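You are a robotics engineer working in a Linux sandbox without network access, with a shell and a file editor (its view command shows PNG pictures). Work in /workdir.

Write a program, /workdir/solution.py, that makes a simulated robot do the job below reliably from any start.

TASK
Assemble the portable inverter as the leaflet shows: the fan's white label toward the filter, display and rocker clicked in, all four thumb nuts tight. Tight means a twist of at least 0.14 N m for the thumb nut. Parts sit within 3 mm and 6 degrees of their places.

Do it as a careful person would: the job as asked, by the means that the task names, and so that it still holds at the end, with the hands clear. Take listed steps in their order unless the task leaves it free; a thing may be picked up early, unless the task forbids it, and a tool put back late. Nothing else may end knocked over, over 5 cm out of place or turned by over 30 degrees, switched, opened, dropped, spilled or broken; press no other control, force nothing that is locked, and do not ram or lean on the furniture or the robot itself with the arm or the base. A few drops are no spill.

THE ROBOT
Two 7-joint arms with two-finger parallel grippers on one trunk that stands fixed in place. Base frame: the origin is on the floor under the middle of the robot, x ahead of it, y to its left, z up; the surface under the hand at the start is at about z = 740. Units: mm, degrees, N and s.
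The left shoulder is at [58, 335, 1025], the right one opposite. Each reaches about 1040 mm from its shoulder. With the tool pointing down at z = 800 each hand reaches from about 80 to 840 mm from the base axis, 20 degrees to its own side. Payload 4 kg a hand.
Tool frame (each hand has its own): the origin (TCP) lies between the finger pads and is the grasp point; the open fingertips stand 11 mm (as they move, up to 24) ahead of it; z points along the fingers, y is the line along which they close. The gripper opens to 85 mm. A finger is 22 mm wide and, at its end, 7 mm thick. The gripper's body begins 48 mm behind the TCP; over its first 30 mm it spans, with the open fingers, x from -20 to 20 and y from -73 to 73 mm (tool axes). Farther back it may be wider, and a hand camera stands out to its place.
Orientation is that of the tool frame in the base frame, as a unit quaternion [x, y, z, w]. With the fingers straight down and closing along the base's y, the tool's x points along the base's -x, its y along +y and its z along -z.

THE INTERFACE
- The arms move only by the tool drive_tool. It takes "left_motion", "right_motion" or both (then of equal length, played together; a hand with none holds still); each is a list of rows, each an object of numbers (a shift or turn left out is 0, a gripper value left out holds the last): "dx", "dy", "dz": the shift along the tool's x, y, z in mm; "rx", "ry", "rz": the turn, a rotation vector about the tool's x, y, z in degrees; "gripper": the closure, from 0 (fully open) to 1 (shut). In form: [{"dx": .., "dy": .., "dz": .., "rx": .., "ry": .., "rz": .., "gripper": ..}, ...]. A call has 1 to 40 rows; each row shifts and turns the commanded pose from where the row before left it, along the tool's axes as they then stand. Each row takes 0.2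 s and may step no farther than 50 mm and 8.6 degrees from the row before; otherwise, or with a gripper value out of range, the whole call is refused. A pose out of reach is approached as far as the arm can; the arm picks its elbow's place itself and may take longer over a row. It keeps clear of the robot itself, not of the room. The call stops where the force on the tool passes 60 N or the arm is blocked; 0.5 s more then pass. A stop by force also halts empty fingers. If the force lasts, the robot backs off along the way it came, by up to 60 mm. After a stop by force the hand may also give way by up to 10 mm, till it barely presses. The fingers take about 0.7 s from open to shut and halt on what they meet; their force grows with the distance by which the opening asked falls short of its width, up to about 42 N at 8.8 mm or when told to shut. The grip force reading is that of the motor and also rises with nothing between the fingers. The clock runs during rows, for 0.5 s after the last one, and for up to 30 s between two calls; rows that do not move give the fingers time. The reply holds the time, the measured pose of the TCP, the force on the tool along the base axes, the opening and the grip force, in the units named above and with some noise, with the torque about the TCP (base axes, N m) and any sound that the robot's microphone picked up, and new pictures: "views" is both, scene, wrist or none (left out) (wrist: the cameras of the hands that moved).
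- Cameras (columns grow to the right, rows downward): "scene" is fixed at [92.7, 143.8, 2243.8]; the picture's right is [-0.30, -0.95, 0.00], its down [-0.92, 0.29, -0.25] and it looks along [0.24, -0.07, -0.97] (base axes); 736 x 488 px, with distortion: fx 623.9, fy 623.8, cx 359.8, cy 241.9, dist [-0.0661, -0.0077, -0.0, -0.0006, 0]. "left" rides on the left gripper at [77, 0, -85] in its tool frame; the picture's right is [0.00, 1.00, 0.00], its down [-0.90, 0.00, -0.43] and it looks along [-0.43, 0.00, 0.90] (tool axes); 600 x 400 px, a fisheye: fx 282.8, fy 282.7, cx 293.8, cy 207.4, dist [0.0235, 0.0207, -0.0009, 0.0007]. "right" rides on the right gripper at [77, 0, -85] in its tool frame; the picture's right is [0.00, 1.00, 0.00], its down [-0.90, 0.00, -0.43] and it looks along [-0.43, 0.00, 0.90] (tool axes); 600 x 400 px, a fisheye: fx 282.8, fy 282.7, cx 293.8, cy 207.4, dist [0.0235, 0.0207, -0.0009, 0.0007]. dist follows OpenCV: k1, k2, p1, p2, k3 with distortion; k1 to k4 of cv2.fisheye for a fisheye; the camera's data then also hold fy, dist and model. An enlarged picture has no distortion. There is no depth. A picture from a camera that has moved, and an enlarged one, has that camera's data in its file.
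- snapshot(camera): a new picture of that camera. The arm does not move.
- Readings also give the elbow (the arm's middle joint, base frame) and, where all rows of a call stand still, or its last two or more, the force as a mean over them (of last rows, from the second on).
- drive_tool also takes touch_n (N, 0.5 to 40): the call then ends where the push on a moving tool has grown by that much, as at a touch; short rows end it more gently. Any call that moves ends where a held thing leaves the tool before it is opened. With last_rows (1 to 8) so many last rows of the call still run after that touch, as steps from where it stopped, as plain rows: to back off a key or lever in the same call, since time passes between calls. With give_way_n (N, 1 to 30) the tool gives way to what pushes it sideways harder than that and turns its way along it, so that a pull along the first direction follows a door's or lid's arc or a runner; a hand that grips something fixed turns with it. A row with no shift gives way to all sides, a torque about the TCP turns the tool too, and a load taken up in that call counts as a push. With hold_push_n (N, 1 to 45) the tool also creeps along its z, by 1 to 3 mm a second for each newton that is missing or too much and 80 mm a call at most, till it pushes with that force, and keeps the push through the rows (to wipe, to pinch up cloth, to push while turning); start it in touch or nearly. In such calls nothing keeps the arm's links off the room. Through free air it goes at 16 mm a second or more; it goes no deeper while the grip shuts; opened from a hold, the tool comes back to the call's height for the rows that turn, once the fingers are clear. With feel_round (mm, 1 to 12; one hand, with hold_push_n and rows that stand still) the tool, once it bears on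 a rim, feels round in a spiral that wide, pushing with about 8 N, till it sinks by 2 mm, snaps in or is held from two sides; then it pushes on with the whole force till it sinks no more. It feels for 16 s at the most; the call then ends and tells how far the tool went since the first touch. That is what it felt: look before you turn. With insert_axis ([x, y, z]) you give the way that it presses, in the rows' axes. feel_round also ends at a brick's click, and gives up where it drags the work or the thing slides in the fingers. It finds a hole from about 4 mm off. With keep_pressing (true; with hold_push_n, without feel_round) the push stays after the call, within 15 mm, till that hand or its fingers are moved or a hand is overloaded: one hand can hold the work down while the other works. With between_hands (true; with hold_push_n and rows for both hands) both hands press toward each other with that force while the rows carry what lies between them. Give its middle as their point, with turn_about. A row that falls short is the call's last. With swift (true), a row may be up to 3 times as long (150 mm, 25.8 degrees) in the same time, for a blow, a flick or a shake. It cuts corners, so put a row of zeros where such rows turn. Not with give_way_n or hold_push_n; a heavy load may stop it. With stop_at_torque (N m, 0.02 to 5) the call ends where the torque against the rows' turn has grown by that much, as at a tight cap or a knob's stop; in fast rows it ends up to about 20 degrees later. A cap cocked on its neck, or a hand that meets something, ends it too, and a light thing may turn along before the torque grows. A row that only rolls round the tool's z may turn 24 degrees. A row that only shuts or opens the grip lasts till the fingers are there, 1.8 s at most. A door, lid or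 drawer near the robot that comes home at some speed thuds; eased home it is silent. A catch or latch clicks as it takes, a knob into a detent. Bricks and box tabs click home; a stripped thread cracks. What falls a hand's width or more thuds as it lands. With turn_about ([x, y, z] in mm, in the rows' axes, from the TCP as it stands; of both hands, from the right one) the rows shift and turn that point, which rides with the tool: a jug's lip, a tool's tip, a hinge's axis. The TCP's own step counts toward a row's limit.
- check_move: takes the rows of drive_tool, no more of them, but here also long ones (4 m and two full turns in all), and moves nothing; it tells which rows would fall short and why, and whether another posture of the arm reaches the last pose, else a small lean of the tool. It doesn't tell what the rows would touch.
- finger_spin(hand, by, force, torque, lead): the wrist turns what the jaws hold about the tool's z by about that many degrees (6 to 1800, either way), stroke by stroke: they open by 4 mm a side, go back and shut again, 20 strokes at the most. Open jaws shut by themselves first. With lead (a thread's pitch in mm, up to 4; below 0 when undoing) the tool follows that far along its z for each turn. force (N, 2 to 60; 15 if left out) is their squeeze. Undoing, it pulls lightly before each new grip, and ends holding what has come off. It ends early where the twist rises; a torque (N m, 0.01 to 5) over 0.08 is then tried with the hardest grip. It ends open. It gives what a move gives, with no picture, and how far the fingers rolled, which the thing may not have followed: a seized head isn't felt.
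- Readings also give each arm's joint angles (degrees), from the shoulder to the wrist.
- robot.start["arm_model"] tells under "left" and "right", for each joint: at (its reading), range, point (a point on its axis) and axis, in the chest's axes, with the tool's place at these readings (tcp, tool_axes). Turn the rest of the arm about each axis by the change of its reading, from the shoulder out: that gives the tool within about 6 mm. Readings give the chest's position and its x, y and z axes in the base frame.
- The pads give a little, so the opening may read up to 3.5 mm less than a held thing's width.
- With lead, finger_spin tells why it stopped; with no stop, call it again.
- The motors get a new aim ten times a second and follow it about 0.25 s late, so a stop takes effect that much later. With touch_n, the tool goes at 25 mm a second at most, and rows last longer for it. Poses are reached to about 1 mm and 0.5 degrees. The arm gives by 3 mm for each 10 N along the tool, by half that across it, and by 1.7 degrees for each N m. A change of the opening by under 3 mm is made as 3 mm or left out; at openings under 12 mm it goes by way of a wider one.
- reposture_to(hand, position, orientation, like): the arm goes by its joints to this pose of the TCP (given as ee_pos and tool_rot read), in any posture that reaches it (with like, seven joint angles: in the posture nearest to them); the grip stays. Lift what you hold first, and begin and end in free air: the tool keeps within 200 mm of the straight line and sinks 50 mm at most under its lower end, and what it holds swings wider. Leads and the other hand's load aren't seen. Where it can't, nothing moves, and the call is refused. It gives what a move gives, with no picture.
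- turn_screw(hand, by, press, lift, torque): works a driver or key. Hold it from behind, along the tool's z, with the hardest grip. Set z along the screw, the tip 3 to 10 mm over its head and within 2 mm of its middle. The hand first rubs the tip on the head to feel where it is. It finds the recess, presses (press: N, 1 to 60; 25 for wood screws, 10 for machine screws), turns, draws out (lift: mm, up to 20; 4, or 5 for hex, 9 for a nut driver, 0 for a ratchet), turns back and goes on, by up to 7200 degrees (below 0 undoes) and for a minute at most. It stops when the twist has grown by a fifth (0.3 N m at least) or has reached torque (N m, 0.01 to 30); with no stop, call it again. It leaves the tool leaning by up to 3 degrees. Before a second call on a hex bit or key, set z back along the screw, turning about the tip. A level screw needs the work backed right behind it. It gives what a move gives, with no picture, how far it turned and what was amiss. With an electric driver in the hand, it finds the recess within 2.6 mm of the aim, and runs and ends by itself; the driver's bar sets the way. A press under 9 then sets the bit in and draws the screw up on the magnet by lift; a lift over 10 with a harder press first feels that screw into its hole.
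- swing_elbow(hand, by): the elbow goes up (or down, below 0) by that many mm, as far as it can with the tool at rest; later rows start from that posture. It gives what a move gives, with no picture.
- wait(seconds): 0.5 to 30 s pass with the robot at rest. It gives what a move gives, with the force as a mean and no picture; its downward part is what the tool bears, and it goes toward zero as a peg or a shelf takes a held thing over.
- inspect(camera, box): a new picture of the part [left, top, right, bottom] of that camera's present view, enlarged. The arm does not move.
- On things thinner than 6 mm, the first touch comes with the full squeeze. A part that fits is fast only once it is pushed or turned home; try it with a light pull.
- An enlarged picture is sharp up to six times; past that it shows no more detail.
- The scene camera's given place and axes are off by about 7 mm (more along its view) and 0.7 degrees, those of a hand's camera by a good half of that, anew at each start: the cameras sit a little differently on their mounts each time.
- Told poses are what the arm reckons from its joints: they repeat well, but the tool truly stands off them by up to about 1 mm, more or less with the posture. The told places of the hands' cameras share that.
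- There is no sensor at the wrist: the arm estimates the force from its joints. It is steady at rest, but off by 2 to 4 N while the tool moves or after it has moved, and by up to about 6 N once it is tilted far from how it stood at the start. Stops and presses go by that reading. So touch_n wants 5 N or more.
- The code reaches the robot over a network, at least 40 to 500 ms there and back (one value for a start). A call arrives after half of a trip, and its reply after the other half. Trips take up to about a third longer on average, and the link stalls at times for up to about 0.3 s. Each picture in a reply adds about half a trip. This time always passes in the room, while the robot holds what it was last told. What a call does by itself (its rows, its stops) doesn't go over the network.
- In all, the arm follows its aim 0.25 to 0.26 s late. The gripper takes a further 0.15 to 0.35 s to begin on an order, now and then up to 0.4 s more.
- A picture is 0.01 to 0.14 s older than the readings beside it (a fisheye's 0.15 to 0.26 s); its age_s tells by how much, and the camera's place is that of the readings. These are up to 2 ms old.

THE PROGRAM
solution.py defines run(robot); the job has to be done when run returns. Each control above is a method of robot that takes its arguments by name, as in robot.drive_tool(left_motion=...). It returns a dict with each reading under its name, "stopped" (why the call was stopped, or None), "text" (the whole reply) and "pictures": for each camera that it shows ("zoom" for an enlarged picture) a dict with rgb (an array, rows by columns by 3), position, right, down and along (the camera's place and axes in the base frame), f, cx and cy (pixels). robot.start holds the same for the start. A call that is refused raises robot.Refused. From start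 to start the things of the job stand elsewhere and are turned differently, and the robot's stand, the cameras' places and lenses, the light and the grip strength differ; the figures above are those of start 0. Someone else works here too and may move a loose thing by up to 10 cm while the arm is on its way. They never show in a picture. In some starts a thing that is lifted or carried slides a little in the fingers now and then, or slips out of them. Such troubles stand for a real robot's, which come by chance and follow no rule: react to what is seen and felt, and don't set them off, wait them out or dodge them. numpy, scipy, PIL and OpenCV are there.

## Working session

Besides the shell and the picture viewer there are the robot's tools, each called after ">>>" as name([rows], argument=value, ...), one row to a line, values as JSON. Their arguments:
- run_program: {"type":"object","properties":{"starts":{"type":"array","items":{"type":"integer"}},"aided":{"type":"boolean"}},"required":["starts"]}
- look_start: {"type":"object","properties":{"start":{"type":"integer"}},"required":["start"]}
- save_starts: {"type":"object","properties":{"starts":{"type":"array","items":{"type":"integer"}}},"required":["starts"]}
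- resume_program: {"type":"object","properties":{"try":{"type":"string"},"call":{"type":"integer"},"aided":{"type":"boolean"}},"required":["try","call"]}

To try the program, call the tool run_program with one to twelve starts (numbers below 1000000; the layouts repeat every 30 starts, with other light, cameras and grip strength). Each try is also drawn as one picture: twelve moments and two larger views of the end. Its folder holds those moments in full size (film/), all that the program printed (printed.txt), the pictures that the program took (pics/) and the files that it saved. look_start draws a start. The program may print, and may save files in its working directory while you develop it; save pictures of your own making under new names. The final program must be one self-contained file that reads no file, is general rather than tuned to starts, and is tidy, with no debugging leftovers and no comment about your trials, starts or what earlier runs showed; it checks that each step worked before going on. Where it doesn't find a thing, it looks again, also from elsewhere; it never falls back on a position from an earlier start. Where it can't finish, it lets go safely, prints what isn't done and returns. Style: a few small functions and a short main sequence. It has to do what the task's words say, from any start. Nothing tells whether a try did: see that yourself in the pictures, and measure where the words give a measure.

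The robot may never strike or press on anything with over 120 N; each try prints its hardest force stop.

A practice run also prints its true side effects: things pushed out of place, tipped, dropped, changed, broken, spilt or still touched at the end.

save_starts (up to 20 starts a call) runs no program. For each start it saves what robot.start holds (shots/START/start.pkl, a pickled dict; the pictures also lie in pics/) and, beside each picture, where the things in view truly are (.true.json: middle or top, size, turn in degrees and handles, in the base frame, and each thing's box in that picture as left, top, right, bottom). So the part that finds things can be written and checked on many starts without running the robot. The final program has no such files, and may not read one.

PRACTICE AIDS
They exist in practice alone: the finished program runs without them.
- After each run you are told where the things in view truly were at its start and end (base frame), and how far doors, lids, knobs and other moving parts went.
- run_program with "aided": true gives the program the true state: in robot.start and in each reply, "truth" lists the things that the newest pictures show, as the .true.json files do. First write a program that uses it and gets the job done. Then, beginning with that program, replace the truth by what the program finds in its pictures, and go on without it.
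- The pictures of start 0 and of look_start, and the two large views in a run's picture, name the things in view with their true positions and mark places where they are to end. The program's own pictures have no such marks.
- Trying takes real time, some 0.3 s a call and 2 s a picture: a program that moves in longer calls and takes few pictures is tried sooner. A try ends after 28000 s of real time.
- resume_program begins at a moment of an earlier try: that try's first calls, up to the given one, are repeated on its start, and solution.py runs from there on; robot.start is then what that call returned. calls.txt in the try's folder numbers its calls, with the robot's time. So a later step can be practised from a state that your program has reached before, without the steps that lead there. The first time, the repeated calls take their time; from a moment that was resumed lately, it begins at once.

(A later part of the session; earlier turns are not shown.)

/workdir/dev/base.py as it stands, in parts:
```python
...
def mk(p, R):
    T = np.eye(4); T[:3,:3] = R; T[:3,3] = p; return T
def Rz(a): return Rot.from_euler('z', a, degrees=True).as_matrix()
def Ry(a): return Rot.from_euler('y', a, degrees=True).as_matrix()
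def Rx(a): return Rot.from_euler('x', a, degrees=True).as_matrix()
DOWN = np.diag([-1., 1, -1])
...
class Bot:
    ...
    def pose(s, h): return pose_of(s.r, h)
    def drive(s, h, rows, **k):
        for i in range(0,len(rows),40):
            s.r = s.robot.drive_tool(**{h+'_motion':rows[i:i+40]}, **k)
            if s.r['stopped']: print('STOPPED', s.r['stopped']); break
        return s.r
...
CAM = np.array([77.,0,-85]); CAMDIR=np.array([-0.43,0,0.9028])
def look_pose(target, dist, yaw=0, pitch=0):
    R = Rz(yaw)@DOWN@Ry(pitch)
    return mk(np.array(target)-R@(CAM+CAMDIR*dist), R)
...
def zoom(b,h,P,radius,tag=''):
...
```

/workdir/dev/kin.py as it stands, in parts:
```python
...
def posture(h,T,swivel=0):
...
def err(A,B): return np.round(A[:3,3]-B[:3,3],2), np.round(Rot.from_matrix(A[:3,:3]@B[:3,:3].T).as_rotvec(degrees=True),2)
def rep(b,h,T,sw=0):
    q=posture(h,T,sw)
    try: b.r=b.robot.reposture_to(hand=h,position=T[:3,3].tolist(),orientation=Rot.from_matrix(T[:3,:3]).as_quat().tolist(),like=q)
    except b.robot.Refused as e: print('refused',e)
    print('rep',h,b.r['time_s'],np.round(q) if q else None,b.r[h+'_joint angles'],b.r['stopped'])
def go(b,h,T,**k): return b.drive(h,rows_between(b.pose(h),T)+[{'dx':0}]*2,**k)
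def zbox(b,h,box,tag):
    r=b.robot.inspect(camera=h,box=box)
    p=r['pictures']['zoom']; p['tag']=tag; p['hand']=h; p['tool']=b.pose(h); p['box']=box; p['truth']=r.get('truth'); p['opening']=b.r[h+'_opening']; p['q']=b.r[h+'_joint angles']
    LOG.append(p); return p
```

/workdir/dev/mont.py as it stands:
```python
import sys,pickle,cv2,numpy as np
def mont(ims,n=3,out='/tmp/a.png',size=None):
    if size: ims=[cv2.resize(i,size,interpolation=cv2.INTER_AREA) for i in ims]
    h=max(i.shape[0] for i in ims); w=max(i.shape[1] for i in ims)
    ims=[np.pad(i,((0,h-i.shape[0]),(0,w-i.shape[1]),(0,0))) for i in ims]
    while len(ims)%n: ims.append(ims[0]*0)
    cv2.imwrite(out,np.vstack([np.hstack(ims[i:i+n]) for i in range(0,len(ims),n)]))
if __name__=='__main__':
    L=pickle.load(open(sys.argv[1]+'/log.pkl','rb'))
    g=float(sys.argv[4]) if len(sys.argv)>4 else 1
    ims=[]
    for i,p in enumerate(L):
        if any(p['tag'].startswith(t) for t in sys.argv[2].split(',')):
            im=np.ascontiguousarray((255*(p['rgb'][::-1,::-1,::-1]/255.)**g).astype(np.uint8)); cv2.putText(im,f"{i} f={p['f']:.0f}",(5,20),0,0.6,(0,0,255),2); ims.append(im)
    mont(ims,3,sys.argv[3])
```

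View /tmp/a.png

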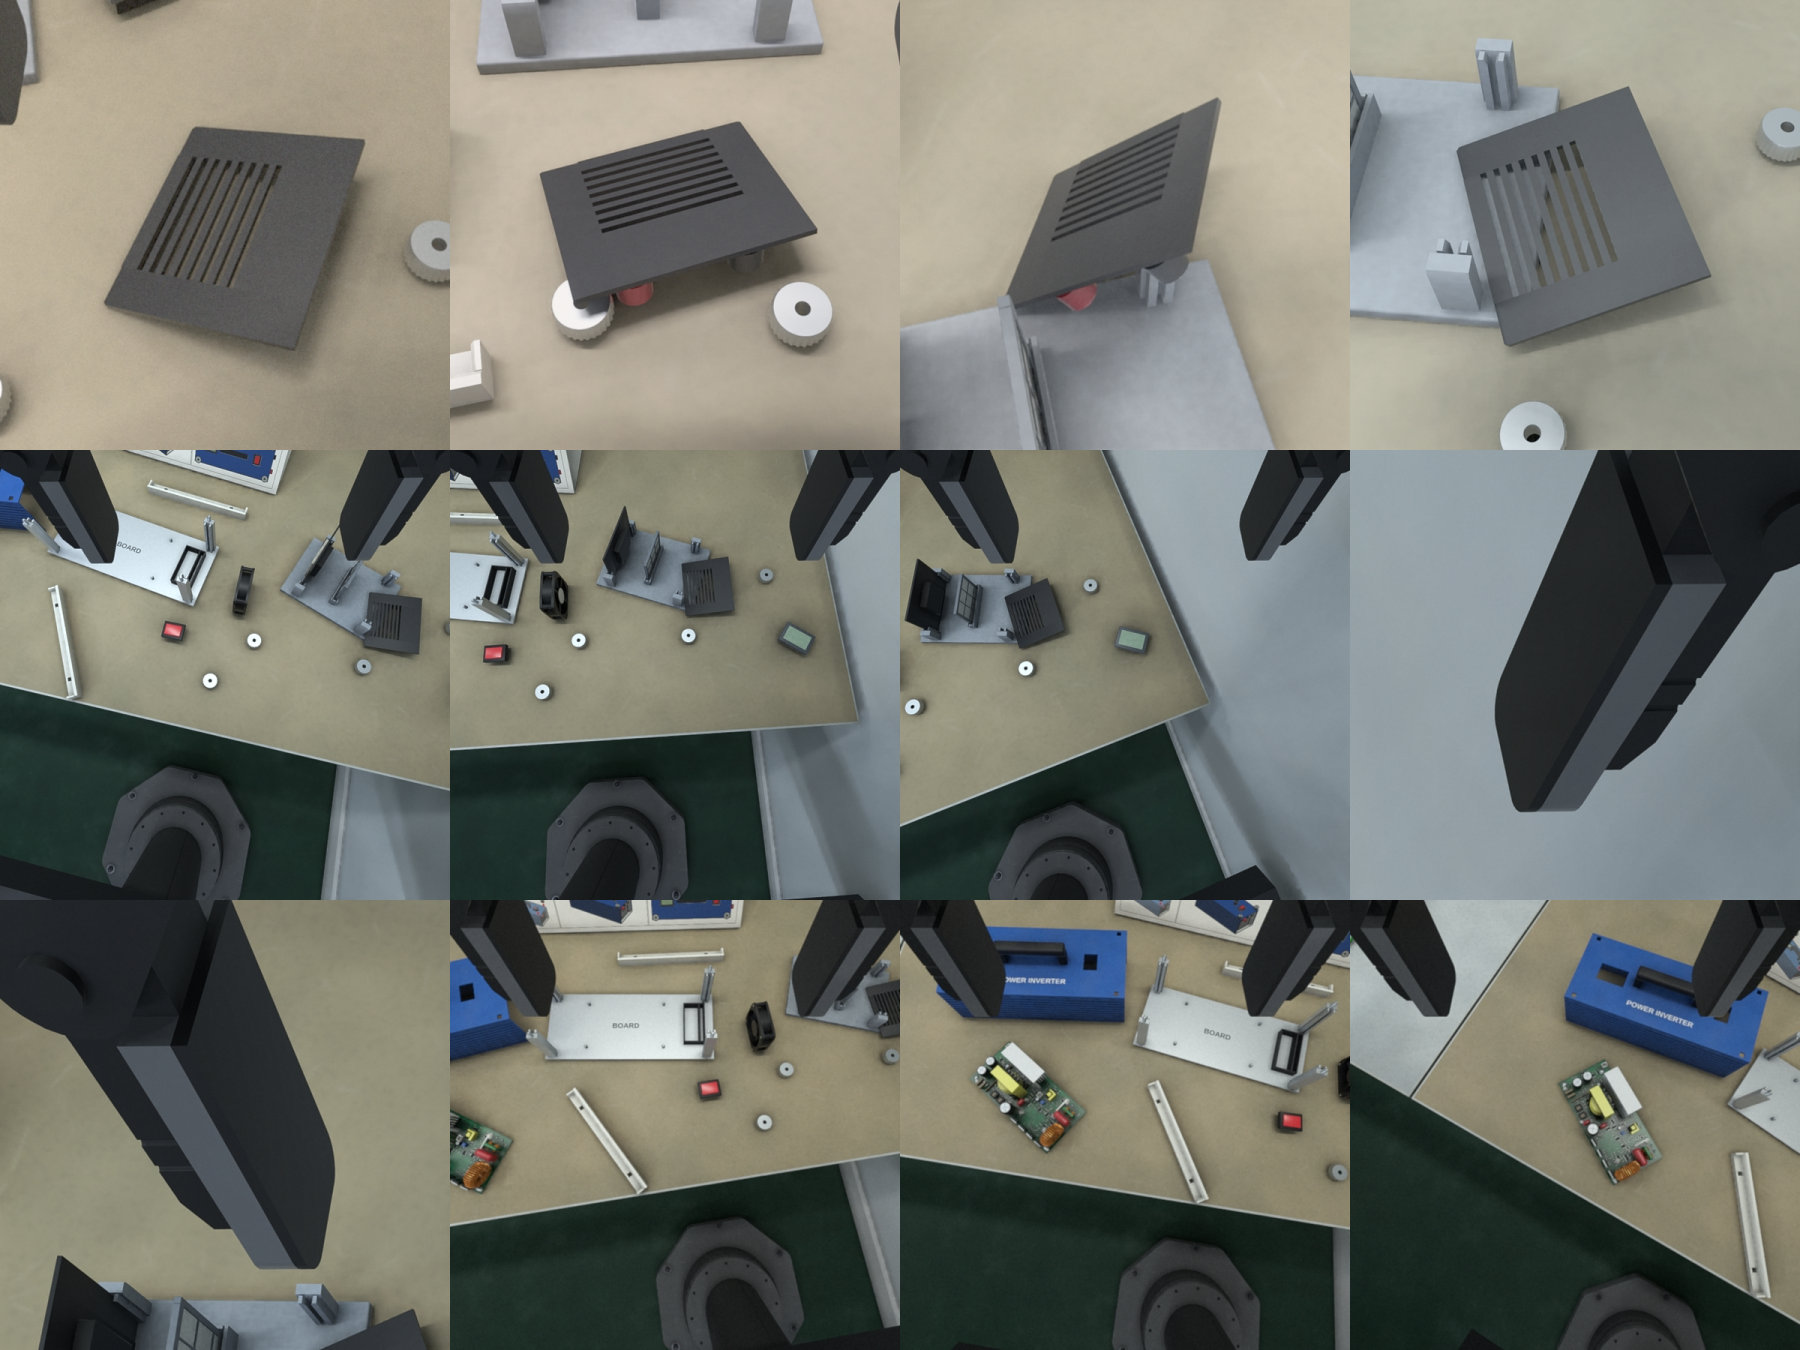

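```bash
cd /workdir
cat > dev/e1.py <<'E'
def run(robot):
    import sys; sys.stdout=open('log.txt','w',buffering=1)
    b=Bot(robot); t0=time.time()
    ch=np.array([529,-59,740.]); Rc=Rz(-69)
    rep(b,'left',mk([450,330,1100],Rz(30)@DOWN))
    def view(h,P,d,yaw,pitch,roll=0):
        R=Rz(yaw)@Rx(roll)@DOWN@Ry(pitch)
        T=mk(np.array(P)-R@(CAM+CAMDIR*d),R)
        q=posture(h,T)
        if q is None or abs(q[6])>172 or q[5]>115: print('skip',yaw,pitch,q); return False
        rep(b,h,T); b.r=robot.wait(seconds=0.5); return True
    for h in ('right','left'):
        for yaw,pitch,roll in ((60,15,0),(110,0,0),(160,20,0),(205,0,0),(260,10,0),(300,-5,0),(0,-15,0),(0,10,20)) if h=='right' else ((-10,10,0),(21,-15,0),(70,20,0),(111,0,0),(170,10,0),(230,0,0),(280,10,0)):
            if view(h,ch+[0,0,30],300,yaw,pitch,roll):
                zoom(b,h,ch+[0,0,30],150,'chassis')
                zoom(b,h,ch+Rc@[100,0,30],70,'chassis+')
        view(h,[700,-420,740] if h=='right' else [420,520,740],250,30 if h=='right' else -20,0)
        zbox(b,h,[130,240,240,350],'finger'); zbox(b,h,[350,240,460,350],'finger')
        if h=='right':
            for g in (0.25,0.5,0.75,0.9,0):
                b.drive(h,[{'gripper':g}]+[{'dx':0}]*3); zbox(b,h,[130,220,460,400] if g<0.4 else [200,215,390,360],'fingerw')
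            zbox(b,h,[130,240,240,350],'finger'); zbox(b,h,[350,240,460,350],'finger')
            T=b.pose(h)
            for name,rows in (('wait',None),('still',[{'dx':0}]*2),('tiny',[{'dx':0.01}]),('0.2',[{'dx':0.2},{'dx':0},{'dx':0}]),('2',[{'dz':-2}]),('roll',[{'rz':0.3}]),('grip',[{'gripper':0.0}])):
                for i in range(4):
                    if rows:
                        b.drive(h,rows); r=rows[0]; T=T@mk([r.get('dx',0),0,r.get('dz',0)],Rz(r.get('rz',0)))
                    else: b.r=robot.wait(seconds=0.5)
                    print(name,*err(b.pose(h),T),b.r[h+'_contact_force'])
            for name,P,rad,d,vs in (('display',[333,-199,749],35,215,((-10,-42),(170,-35))),('nut',[371,-388,746],25,215,((-30,-42),)),('rocker',[354,-519,751],25,215,((-70,-42),)),('stand',[489,-314,775],80,300,((-20,-35),(-120,-10),(150,0))),('fan',[364,-260,770],45,260,((-100,-30),))):
                for yaw,pitch in vs:
                    go(b,h,mk([*b.pose(h)[:2,3],1020],b.pose(h)[:3,:3]))
                    T=look_pose(P,d,yaw,pitch); U=T.copy(); U[2,3]=1020
                    rep(b,h,U); go(b,h,T); zoom(b,h,P,rad,name)
            go(b,h,mk([*b.pose(h)[:2,3],1050],b.pose(h)[:3,:3]))
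            rep(b,h,mk([450,-380,1100],Rz(-50)@DOWN))
        else:
            for name,P,rad,d,vs in (('board',[359,150,760],85,260,((-90,-30),(180,0),(90,25))),('cover',[546,313,790],110,380,((80,-30),(-60,0)))):
                for yaw,pitch in vs:
                    go(b,h,mk([*b.pose(h)[:2,3],1020],b.pose(h)[:3,:3]))
                    T=look_pose(P,d,yaw,pitch); U=T.copy(); U[2,3]=1020
                    rep(b,h,U); go(b,h,T); zoom(b,h,P,rad,name)
E
cat dev/base.py dev/kin.py dev/e1.py > solution.py
```

```text
(no output)
```

>>> run_program(starts=[3], aided=true)

```text
start 3: the program ran to its end; ended at 251 s after 159 calls; force stops 0; side effects: none; picture: runs/007_start3/film.png
truly, at the start (base frame, mm): inverter chassis middle [529.0, -59.0, 786.0], turned -69.0 degrees; board rail middle [376.0, -56.0, 749.0], turned -81.0 degrees; board rail middle [291.0, -14.0, 749.0], turned 97.0 degrees; tested circuit board middle [359.0, 150.0, 764.0], turned 92.0 degrees; case fan middle [364.0, -260.0, 770.0], turned -94.0 degrees; air filter middle [489.0, -314.0, 777.0], turned -79.0 degrees; louvred end plate middle [536.0, -405.0, 755.0], turned -79.0 degrees; outlet end plate middle [479.0, -264.0, 785.0], turned -79.0 degrees; inverter cover middle [546.0, 313.0, 795.0], turned -99.0 degrees; thumb nut middle [477.0, -503.0, 746.0], turned -18.0 degrees; thumb nut middle [709.0, -304.0, 746.0], turned 176.0 degrees; thumb nut middle [277.0, -151.0, 746.0], turned -24.0 degrees; thumb nut middle [371.0, -388.0, 746.0], turned 134.0 degrees; display module middle [333.0, -199.0, 749.0], turned 10.0 degrees; power rocker middle [354.0, -519.0, 751.0], turned -155.0 degrees; plate stand middle [489.0, -314.0, 758.0], turned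 -79.0 degrees
truly, at the end (base frame, mm): inverter chassis middle [529.0, -59.0, 786.0], turned -69.0 degrees; board rail middle [376.0, -56.0, 749.0], turned -81.0 degrees; board rail middle [291.0, -14.0, 749.0], turned 97.0 degrees; tested circuit board middle [359.0, 150.0, 764.0], turned 92.0 degrees; case fan middle [364.0, -260.0, 770.0], turned -94.0 degrees; air filter middle [489.0, -314.0, 777.0], turned -79.0 degrees; louvred end plate middle [536.0, -405.0, 755.0], turned -79.0 degrees; outlet end plate middle [479.0, -264.0, 785.0], turned -79.0 degrees; inverter cover middle [546.0, 313.0, 795.0], turned -99.0 degrees; thumb nut middle [477.0, -503.0, 746.0], turned -18.0 degrees; thumb nut middle [709.0, -304.0, 746.0], turned 176.0 degrees; thumb nut middle [277.0, -151.0, 746.0], turned -24.0 degrees; thumb nut middle [371.0, -388.0, 746.0], turned 134.0 degrees; display module middle [333.0, -199.0, 749.0], turned 10.0 degrees; power rocker middle [354.0, -519.0, 751.0], turned -155.0 degrees; plate stand middle [489.0, -314.0, 758.0], turned -79.0 degrees
```

```bash
cd /workdir; grep -v "^rep.*None$" runs/007_start3/log.txt | cut -c1-250; python3 dev/mont.py runs/007_start3 display,nut,rocker,stand,fan,board,cover /tmp/a.png 0.6;  python3 -c "
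import cv2
a=cv2.imread('/tmp/a.png')[:2400];cv2.imwrite('/tmp/a.png',cv2.resize(a,None,fx=.7,fy=.7,interpolation=cv2.INTER_AREA))"
```

```text
skip 0 10 [11.343634930936966, 33.4327064756465, 0.0, 82.88999820588892, -22.596156638392678, 71.51035423810649, 179.1538588451978]
wait [0. 0. 0.] [0. 0. 0.] [0.7, 0.7, 0.4]
wait [0. 0. 0.] [0. 0. 0.] [0.7, 0.7, 0.4]
wait [0. 0. 0.] [0. 0. 0.] [0.7, 0.7, 0.4]
wait [0. 0. 0.] [0. 0. 0.] [0.8, 0.7, 0.4]
still [0. 0. 0.] [0. 0. 0.] [0.7, 0.7, 0.4]
still [0. 0. 0.] [0. 0. 0.] [0.7, 0.7, 0.4]
still [0. 0. 0.] [0. 0. 0.] [0.8, 0.7, 0.4]
still [0. 0. 0.] [0. 0. 0.] [0.7, 0.7, 0.5]
tiny [ 0.01  0.   -0.  ] [0. 0. 0.] [0.7, 0.7, 0.4]
tiny [ 0.02  0.01 -0.  ] [0. 0. 0.] [0.7, 0.7, 0.4]
tiny [ 0.03  0.01 -0.  ] [0. 0. 0.] [0.8, 0.7, 0.4]
tiny [ 0.03  0.02 -0.  ] [0. 0. 0.] [0.8, 0.7, 0.4]
0.2 [ 0.21  0.12 -0.  ] [0. 0. 0.] [0.7, 0.8, 0.5]
0.2 [ 0.38  0.22 -0.  ] [-0.03  0.11 -0.  ] [0.7, 0.8, 0.5]
0.2 [ 0.55  0.32 -0.  ] [0. 0. 0.] [0.7, 0.7, 0.4]
0.2 [ 0.73  0.42 -0.  ] [0. 0. 0.] [0.7, 0.8, 0.4]
2 [0.02 0.22 0.1 ] [-0.11 -0.03  0.  ] [1.3, 1.0, 0.2]
2 [-0.08  0.22 -0.5 ] [-0.11 -0.03  0.  ] [1.5, 1.6, -0.1]
2 [ 0.12  0.12 -0.2 ] [-0.11 -0.03  0.  ] [0.5, 0.4, -0.2]
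2 [-0.39  0.01 -0.2 ] [0. 0. 0.] [0.2, 0.7, 0.0]
roll [-0.39  0.01 -0.2 ] [0.  0.  0.3] [0.0, 0.5, 0.1]
roll [-0.39  0.11 -0.3 ] [-0.14  0.08  0.13] [0.4, -0.2, -0.9]
roll [-0.39  0.01 -0.3 ] [-0.14  0.08  0.43] [0.5, -0.3, -0.9]
roll [-0.39  0.11 -0.3 ] [-0.03  0.11  0.12] [1.1, 0.5, -0.8]
grip [-0.39  0.01 -0.3 ] [-0.03  0.11  0.14] [1.1, 0.5, -0.9]
grip [-0.39  0.01 -0.3 ] [-0.03  0.11  0.14] [1.1, 0.5, -0.8]
grip [-0.39  0.01 -0.3 ] [-0.03  0.11  0.14] [1.1, 0.5, -0.8]
grip [-0.39  0.01 -0.3 ] [-0.03  0.11  0.14] [1.1, 0.5, -0.8]
```

View /tmp/a.png

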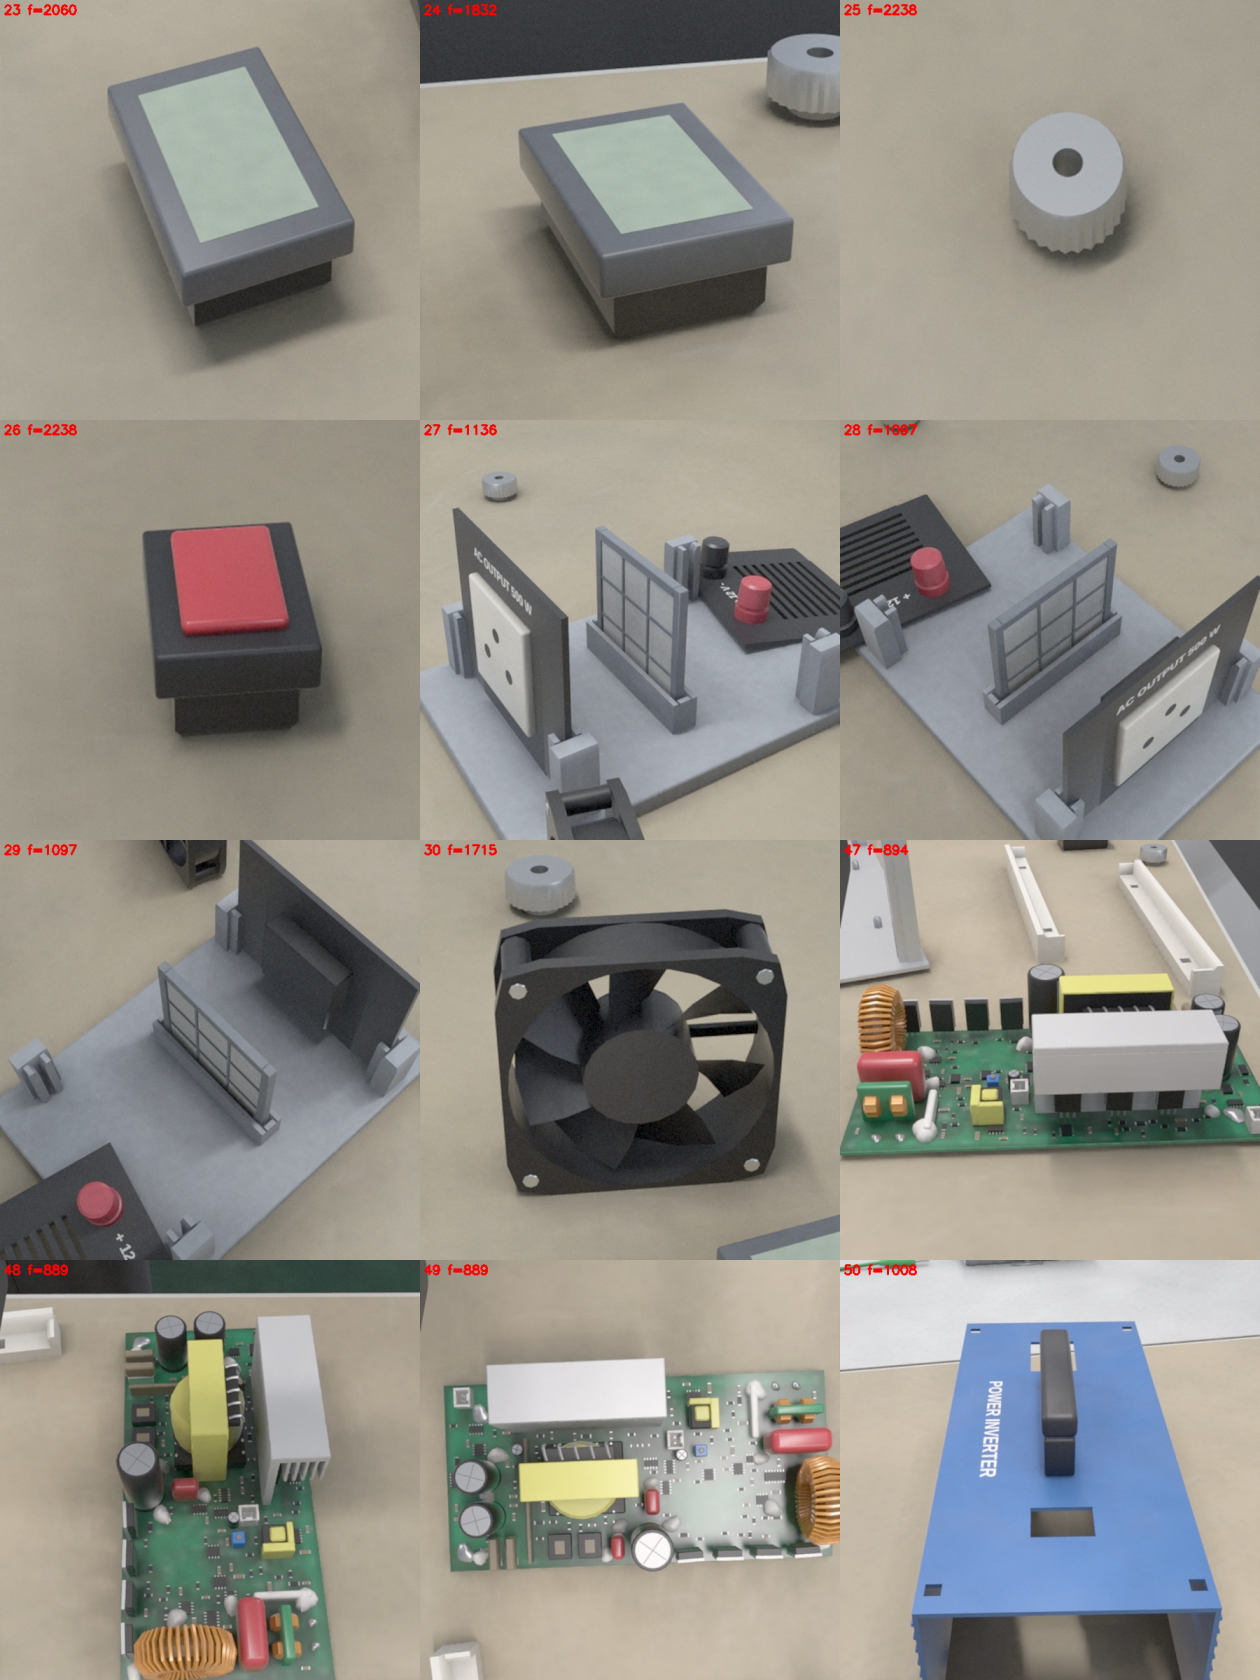

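```bash
cd /workdir
python3 - <<'E'
import pickle,numpy as np
from scipy.spatial.transform import Rotation as Rot
np.set_printoptions(precision=3,suppress=True)
for f in ('007_start3','004_start3','006_start6','006_start21'):
  L=pickle.load(open(f'runs/{f}/log.pkl','rb'))
  for h in('left','right'):
    o=[]
    for p in L:
        if p['hand']!=h: continue
        C=np.eye(4);C[:3]=np.stack([p['right'],p['down'],p['along'],p['position']],1)
        M=np.linalg.inv(p['tool'])@C
        o.append([*M[:3,3],*Rot.from_matrix(M[:3,:3]).as_euler('YXZ',degrees=True)])
    print(f,h,np.mean(o,0),np.std(o,0))
for i in range(4):
    s=pickle.load(open(f'shots/{i}/start.pkl','rb'))
    for h in('left','right'):
        p=s['pictures'][h];print(Rot.from_quat(s[h+'_tool_rot']).inv().apply(p['position']-s[h+'_ee_pos']),end='')
E
```

```text
007_start3 left [ 76.849  -0.392 -84.707 -25.49   -0.012  89.959] [0.098 0.129 0.175 0.056 0.048 0.043]
007_start3 right [ 77.991   0.075 -85.425 -25.469   0.012  89.972] [0.128 0.157 0.13  0.046 0.059 0.029]
004_start3 left [ 76.827  -0.445 -84.755 -25.487  -0.04   89.954] [0.169 0.188 0.136 0.034 0.051 0.044]
004_start3 right [ 77.942  -0.008 -85.471 -25.464  -0.01   89.981] [0.191 0.297 0.24  0.064 0.048 0.04 ]
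006_start6 left [ 76.706  -0.328 -84.611 -25.525  -0.108  90.126] [0.131 0.068 0.022 0.071 0.01  0.027]
006_start6 right [ 78.197   0.227 -85.49  -25.516  -0.017  90.039] [0.116 0.266 0.132 0.02  0.055 0.019]
006_start21 left [ 77.013  -0.321 -84.689 -25.438   0.146  89.969] [0.096 0.106 0.039 0.037 0.038 0.023]
006_start21 right [ 77.876   0.082 -85.367 -25.463   0.14   89.906] [0.147 0.16  0.19  0.031 0.03  0.065]
[ 76.8    -0.046 -84.7  ][ 77.929  -0.1   -85.356][ 76.9  -0.4 -84.6][ 77.6  -0.1 -85.5][ 76.9  -0.3 -84.5][ 77.9  -0.1 -85.5][ 77.1  -0.4 -84.7][ 77.8  -0.1 -85.5]
```

```bash
cd /workdir; cat > src/a_geometry.py <<'E'
"""Assembles the portable inverter. Units: mm, degrees, N; poses are 4x4 matrices."""
import itertools
from dataclasses import dataclass, field

import cv2
import numpy as np
from scipy import ndimage
from scipy.spatial.transform import Rotation

TABLE_Z = 740.0


class Trouble(Exception):
    """A step did not work out."""


# ---------------------------------------------------------------- geometry

def shift(x=0.0, y=0.0, z=0.0):
    pose = np.eye(4)
    pose[:3, 3] = x, y, z
    return pose


def turn(x=0.0, y=0.0, z=0.0):
    """The pose of a rotation vector."""
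    pose = np.eye(4)
    pose[:3, :3] = cv2.Rodrigues(np.radians([x, y, z]))[0]
    return pose


def inverse(pose):
    return np.linalg.inv(pose)


def apply(pose, points):
    return np.asarray(points, float) @ pose[:3, :3].T + pose[:3, 3]


def unit(vectors):
    return vectors / (np.linalg.norm(vectors, axis=-1, keepdims=True) + 1e-12)


def rotation_of(pose):
    return Rotation.from_matrix(pose[:3, :3]).as_rotvec(degrees=True)


def heading(vector):
    return np.degrees(np.arctan2(vector[1], vector[0]))


def apart(a, b):
    """Distance and angle between two poses."""
    return np.linalg.norm(a[:3, 3] - b[:3, 3]), np.linalg.norm(rotation_of(inverse(a) @ b))


class Shape:
    """A thing in its own frame: solid boxes, and the lines that a camera sees on it."""

    def __init__(self, spacing=3.0):
        self.spacing = spacing
        self.boxes = np.zeros((0, 2, 3))
        self.marks = np.zeros((0, 7))  # point, direction, radius of a round outline

    def line(self, start, end, radius=0.0):
        start, end = np.array(start, float), np.array(end, float)
        length = np.linalg.norm(end - start)
        count = max(1, round(2.2 * np.sqrt(length / self.spacing)))
        marks = [[*(start + (end - start) * (i + 0.8) / (count + 0.6)), *unit(end - start), radius]
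                 for i in range(count)]
        self.marks = np.vstack([self.marks, marks])

    def outline(self, corners):
        for start, end in zip(corners, corners[1:] + corners[:1]):
            self.line(start, end)

    def frame(self, xs, ys, zs):
        """The edges of a box, or of a rectangle where one range is a single number."""
        corners = list(itertools.product(*map(np.atleast_1d, (xs, ys, zs))))
        for start, end in itertools.combinations(corners, 2):
            if np.count_nonzero(np.subtract(start, end)) == 1:
                self.line(start, end)

    def solid(self, xs, ys, zs):
        self.boxes = np.vstack([self.boxes, [np.sort([xs, ys, zs]).T]])

    def box(self, xs, ys, zs):
        self.solid(xs, ys, zs)
        self.frame(xs, ys, zs)

    def ring(self, centre, radius, axis=2):
        u, v = np.delete(np.eye(3), axis, 0)
        angles = np.linspace(0, 2 * np.pi, round(10 * np.sqrt(radius / self.spacing)), endpoint=False)
        marks = [[*(centre + radius * (c * u + s * v)), *(c * v - s * u), 0]
                 for c, s in zip(np.cos(angles), np.sin(angles))]
        self.marks = np.vstack([self.marks, marks])

    def rod(self, start, end, radius):
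        self.line(start, end, radius)
        self.line(start, end, -radius)
        pad = 0.85 * radius * np.equal(start, end)
        self.solid(*zip(np.minimum(start, end) - pad, np.maximum(start, end) + pad))

    def corners(self):
        return np.array([corner for box in self.boxes for corner in itertools.product(*box.T)])

    def middle(self):
        return (self.boxes[:, 0].min(0) + self.boxes[:, 1].max(0)) / 2


def hidden(points, eye, boxes, margin):
    """Which points have one of the boxes, grown by the margin, between them and the eye."""
    rays = (eye - points)[:, None, :] + 1e-9
    low = (boxes[:, 0] - margin - points[:, None, :]) / rays
    high = (boxes[:, 1] + margin - points[:, None, :]) / rays
    enter, leave = np.minimum(low, high).max(2), np.maximum(low, high).min(2)
    return ((enter < leave) & (leave > 0) & (enter < 1)).any(1)

E
cat > dev/pick.py <<'E'
"""rectify pictures onto planes of a part frame, with mm grid, for reading dimensions"""
import sys,pickle
exec(open('/workdir/src/a_geometry.py').read())
sys.path.insert(0,'/workdir/dev')
from mont import mont
def campose(p):
    C=np.eye(4);C[:3]=np.stack([p['right'],p['down'],p['along'],p['position']],1); return C
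def rect(p,T,us,vs,scale,C=None,g=0.6,grid=10):
    C=campose(p) if C is None else C
    U,V=np.meshgrid(np.arange(us[0],us[1],1/scale),np.arange(vs[1],vs[0],-1/scale))
    P=apply(inverse(C)@T,np.stack([U,V,0*U],-1))
    im=cv2.remap(p['rgb'][...,::-1],(p['cx']+p['f']*P[...,0]/P[...,2]).astype('f4'),(p['cy']+p['f']*P[...,1]/P[...,2]).astype('f4'),2)
    im=(255*(im/255)**g).astype('u1')
    for u in range(int(np.ceil(us[0]/grid))*grid,int(us[1]),grid):
        for v in range(int(np.ceil(vs[0]/grid))*grid,int(vs[1]),grid):
            cv2.circle(im,(int((u-us[0])*scale),int((vs[1]-v)*scale)),3 if u%50==0 and v%50==0 else 1,(0,0,255) if u and v else (0,255,0),-1)
    return im
L4=pickle.load(open('/workdir/runs/004_start3/log.pkl','rb')); L7=pickle.load(open('/workdir/runs/007_start3/log.pkl','rb'))
E
python3 - <<'E'
exec(open('/workdir/dev/pick.py').read())
T=shift(529,-59,740)@turn(z=-69)
a=rect(L4[9],T@shift(z=20),(70,140),(-60,10),8)
b=rect(L4[9],T@shift(z=80),(100,135),(-62,-27),16,grid=5)
c=rect(L4[12],T@shift(y=-56)@turn(x=90),(70,140),(-10,60),8)
d=rect(L4[12],T@shift(y=-48)@turn(x=90),(100,135),(65,100),16,grid=5)
e=rect(L4[12],T@shift(y=-37)@turn(x=90),(35,70),(-10,25),16,grid=5)
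f=rect(L4[9],T@shift(z=4),(40,140),(-60,40),5.6)
mont([a,b,c,d,e,f])
E
```

```text
(no output)
```

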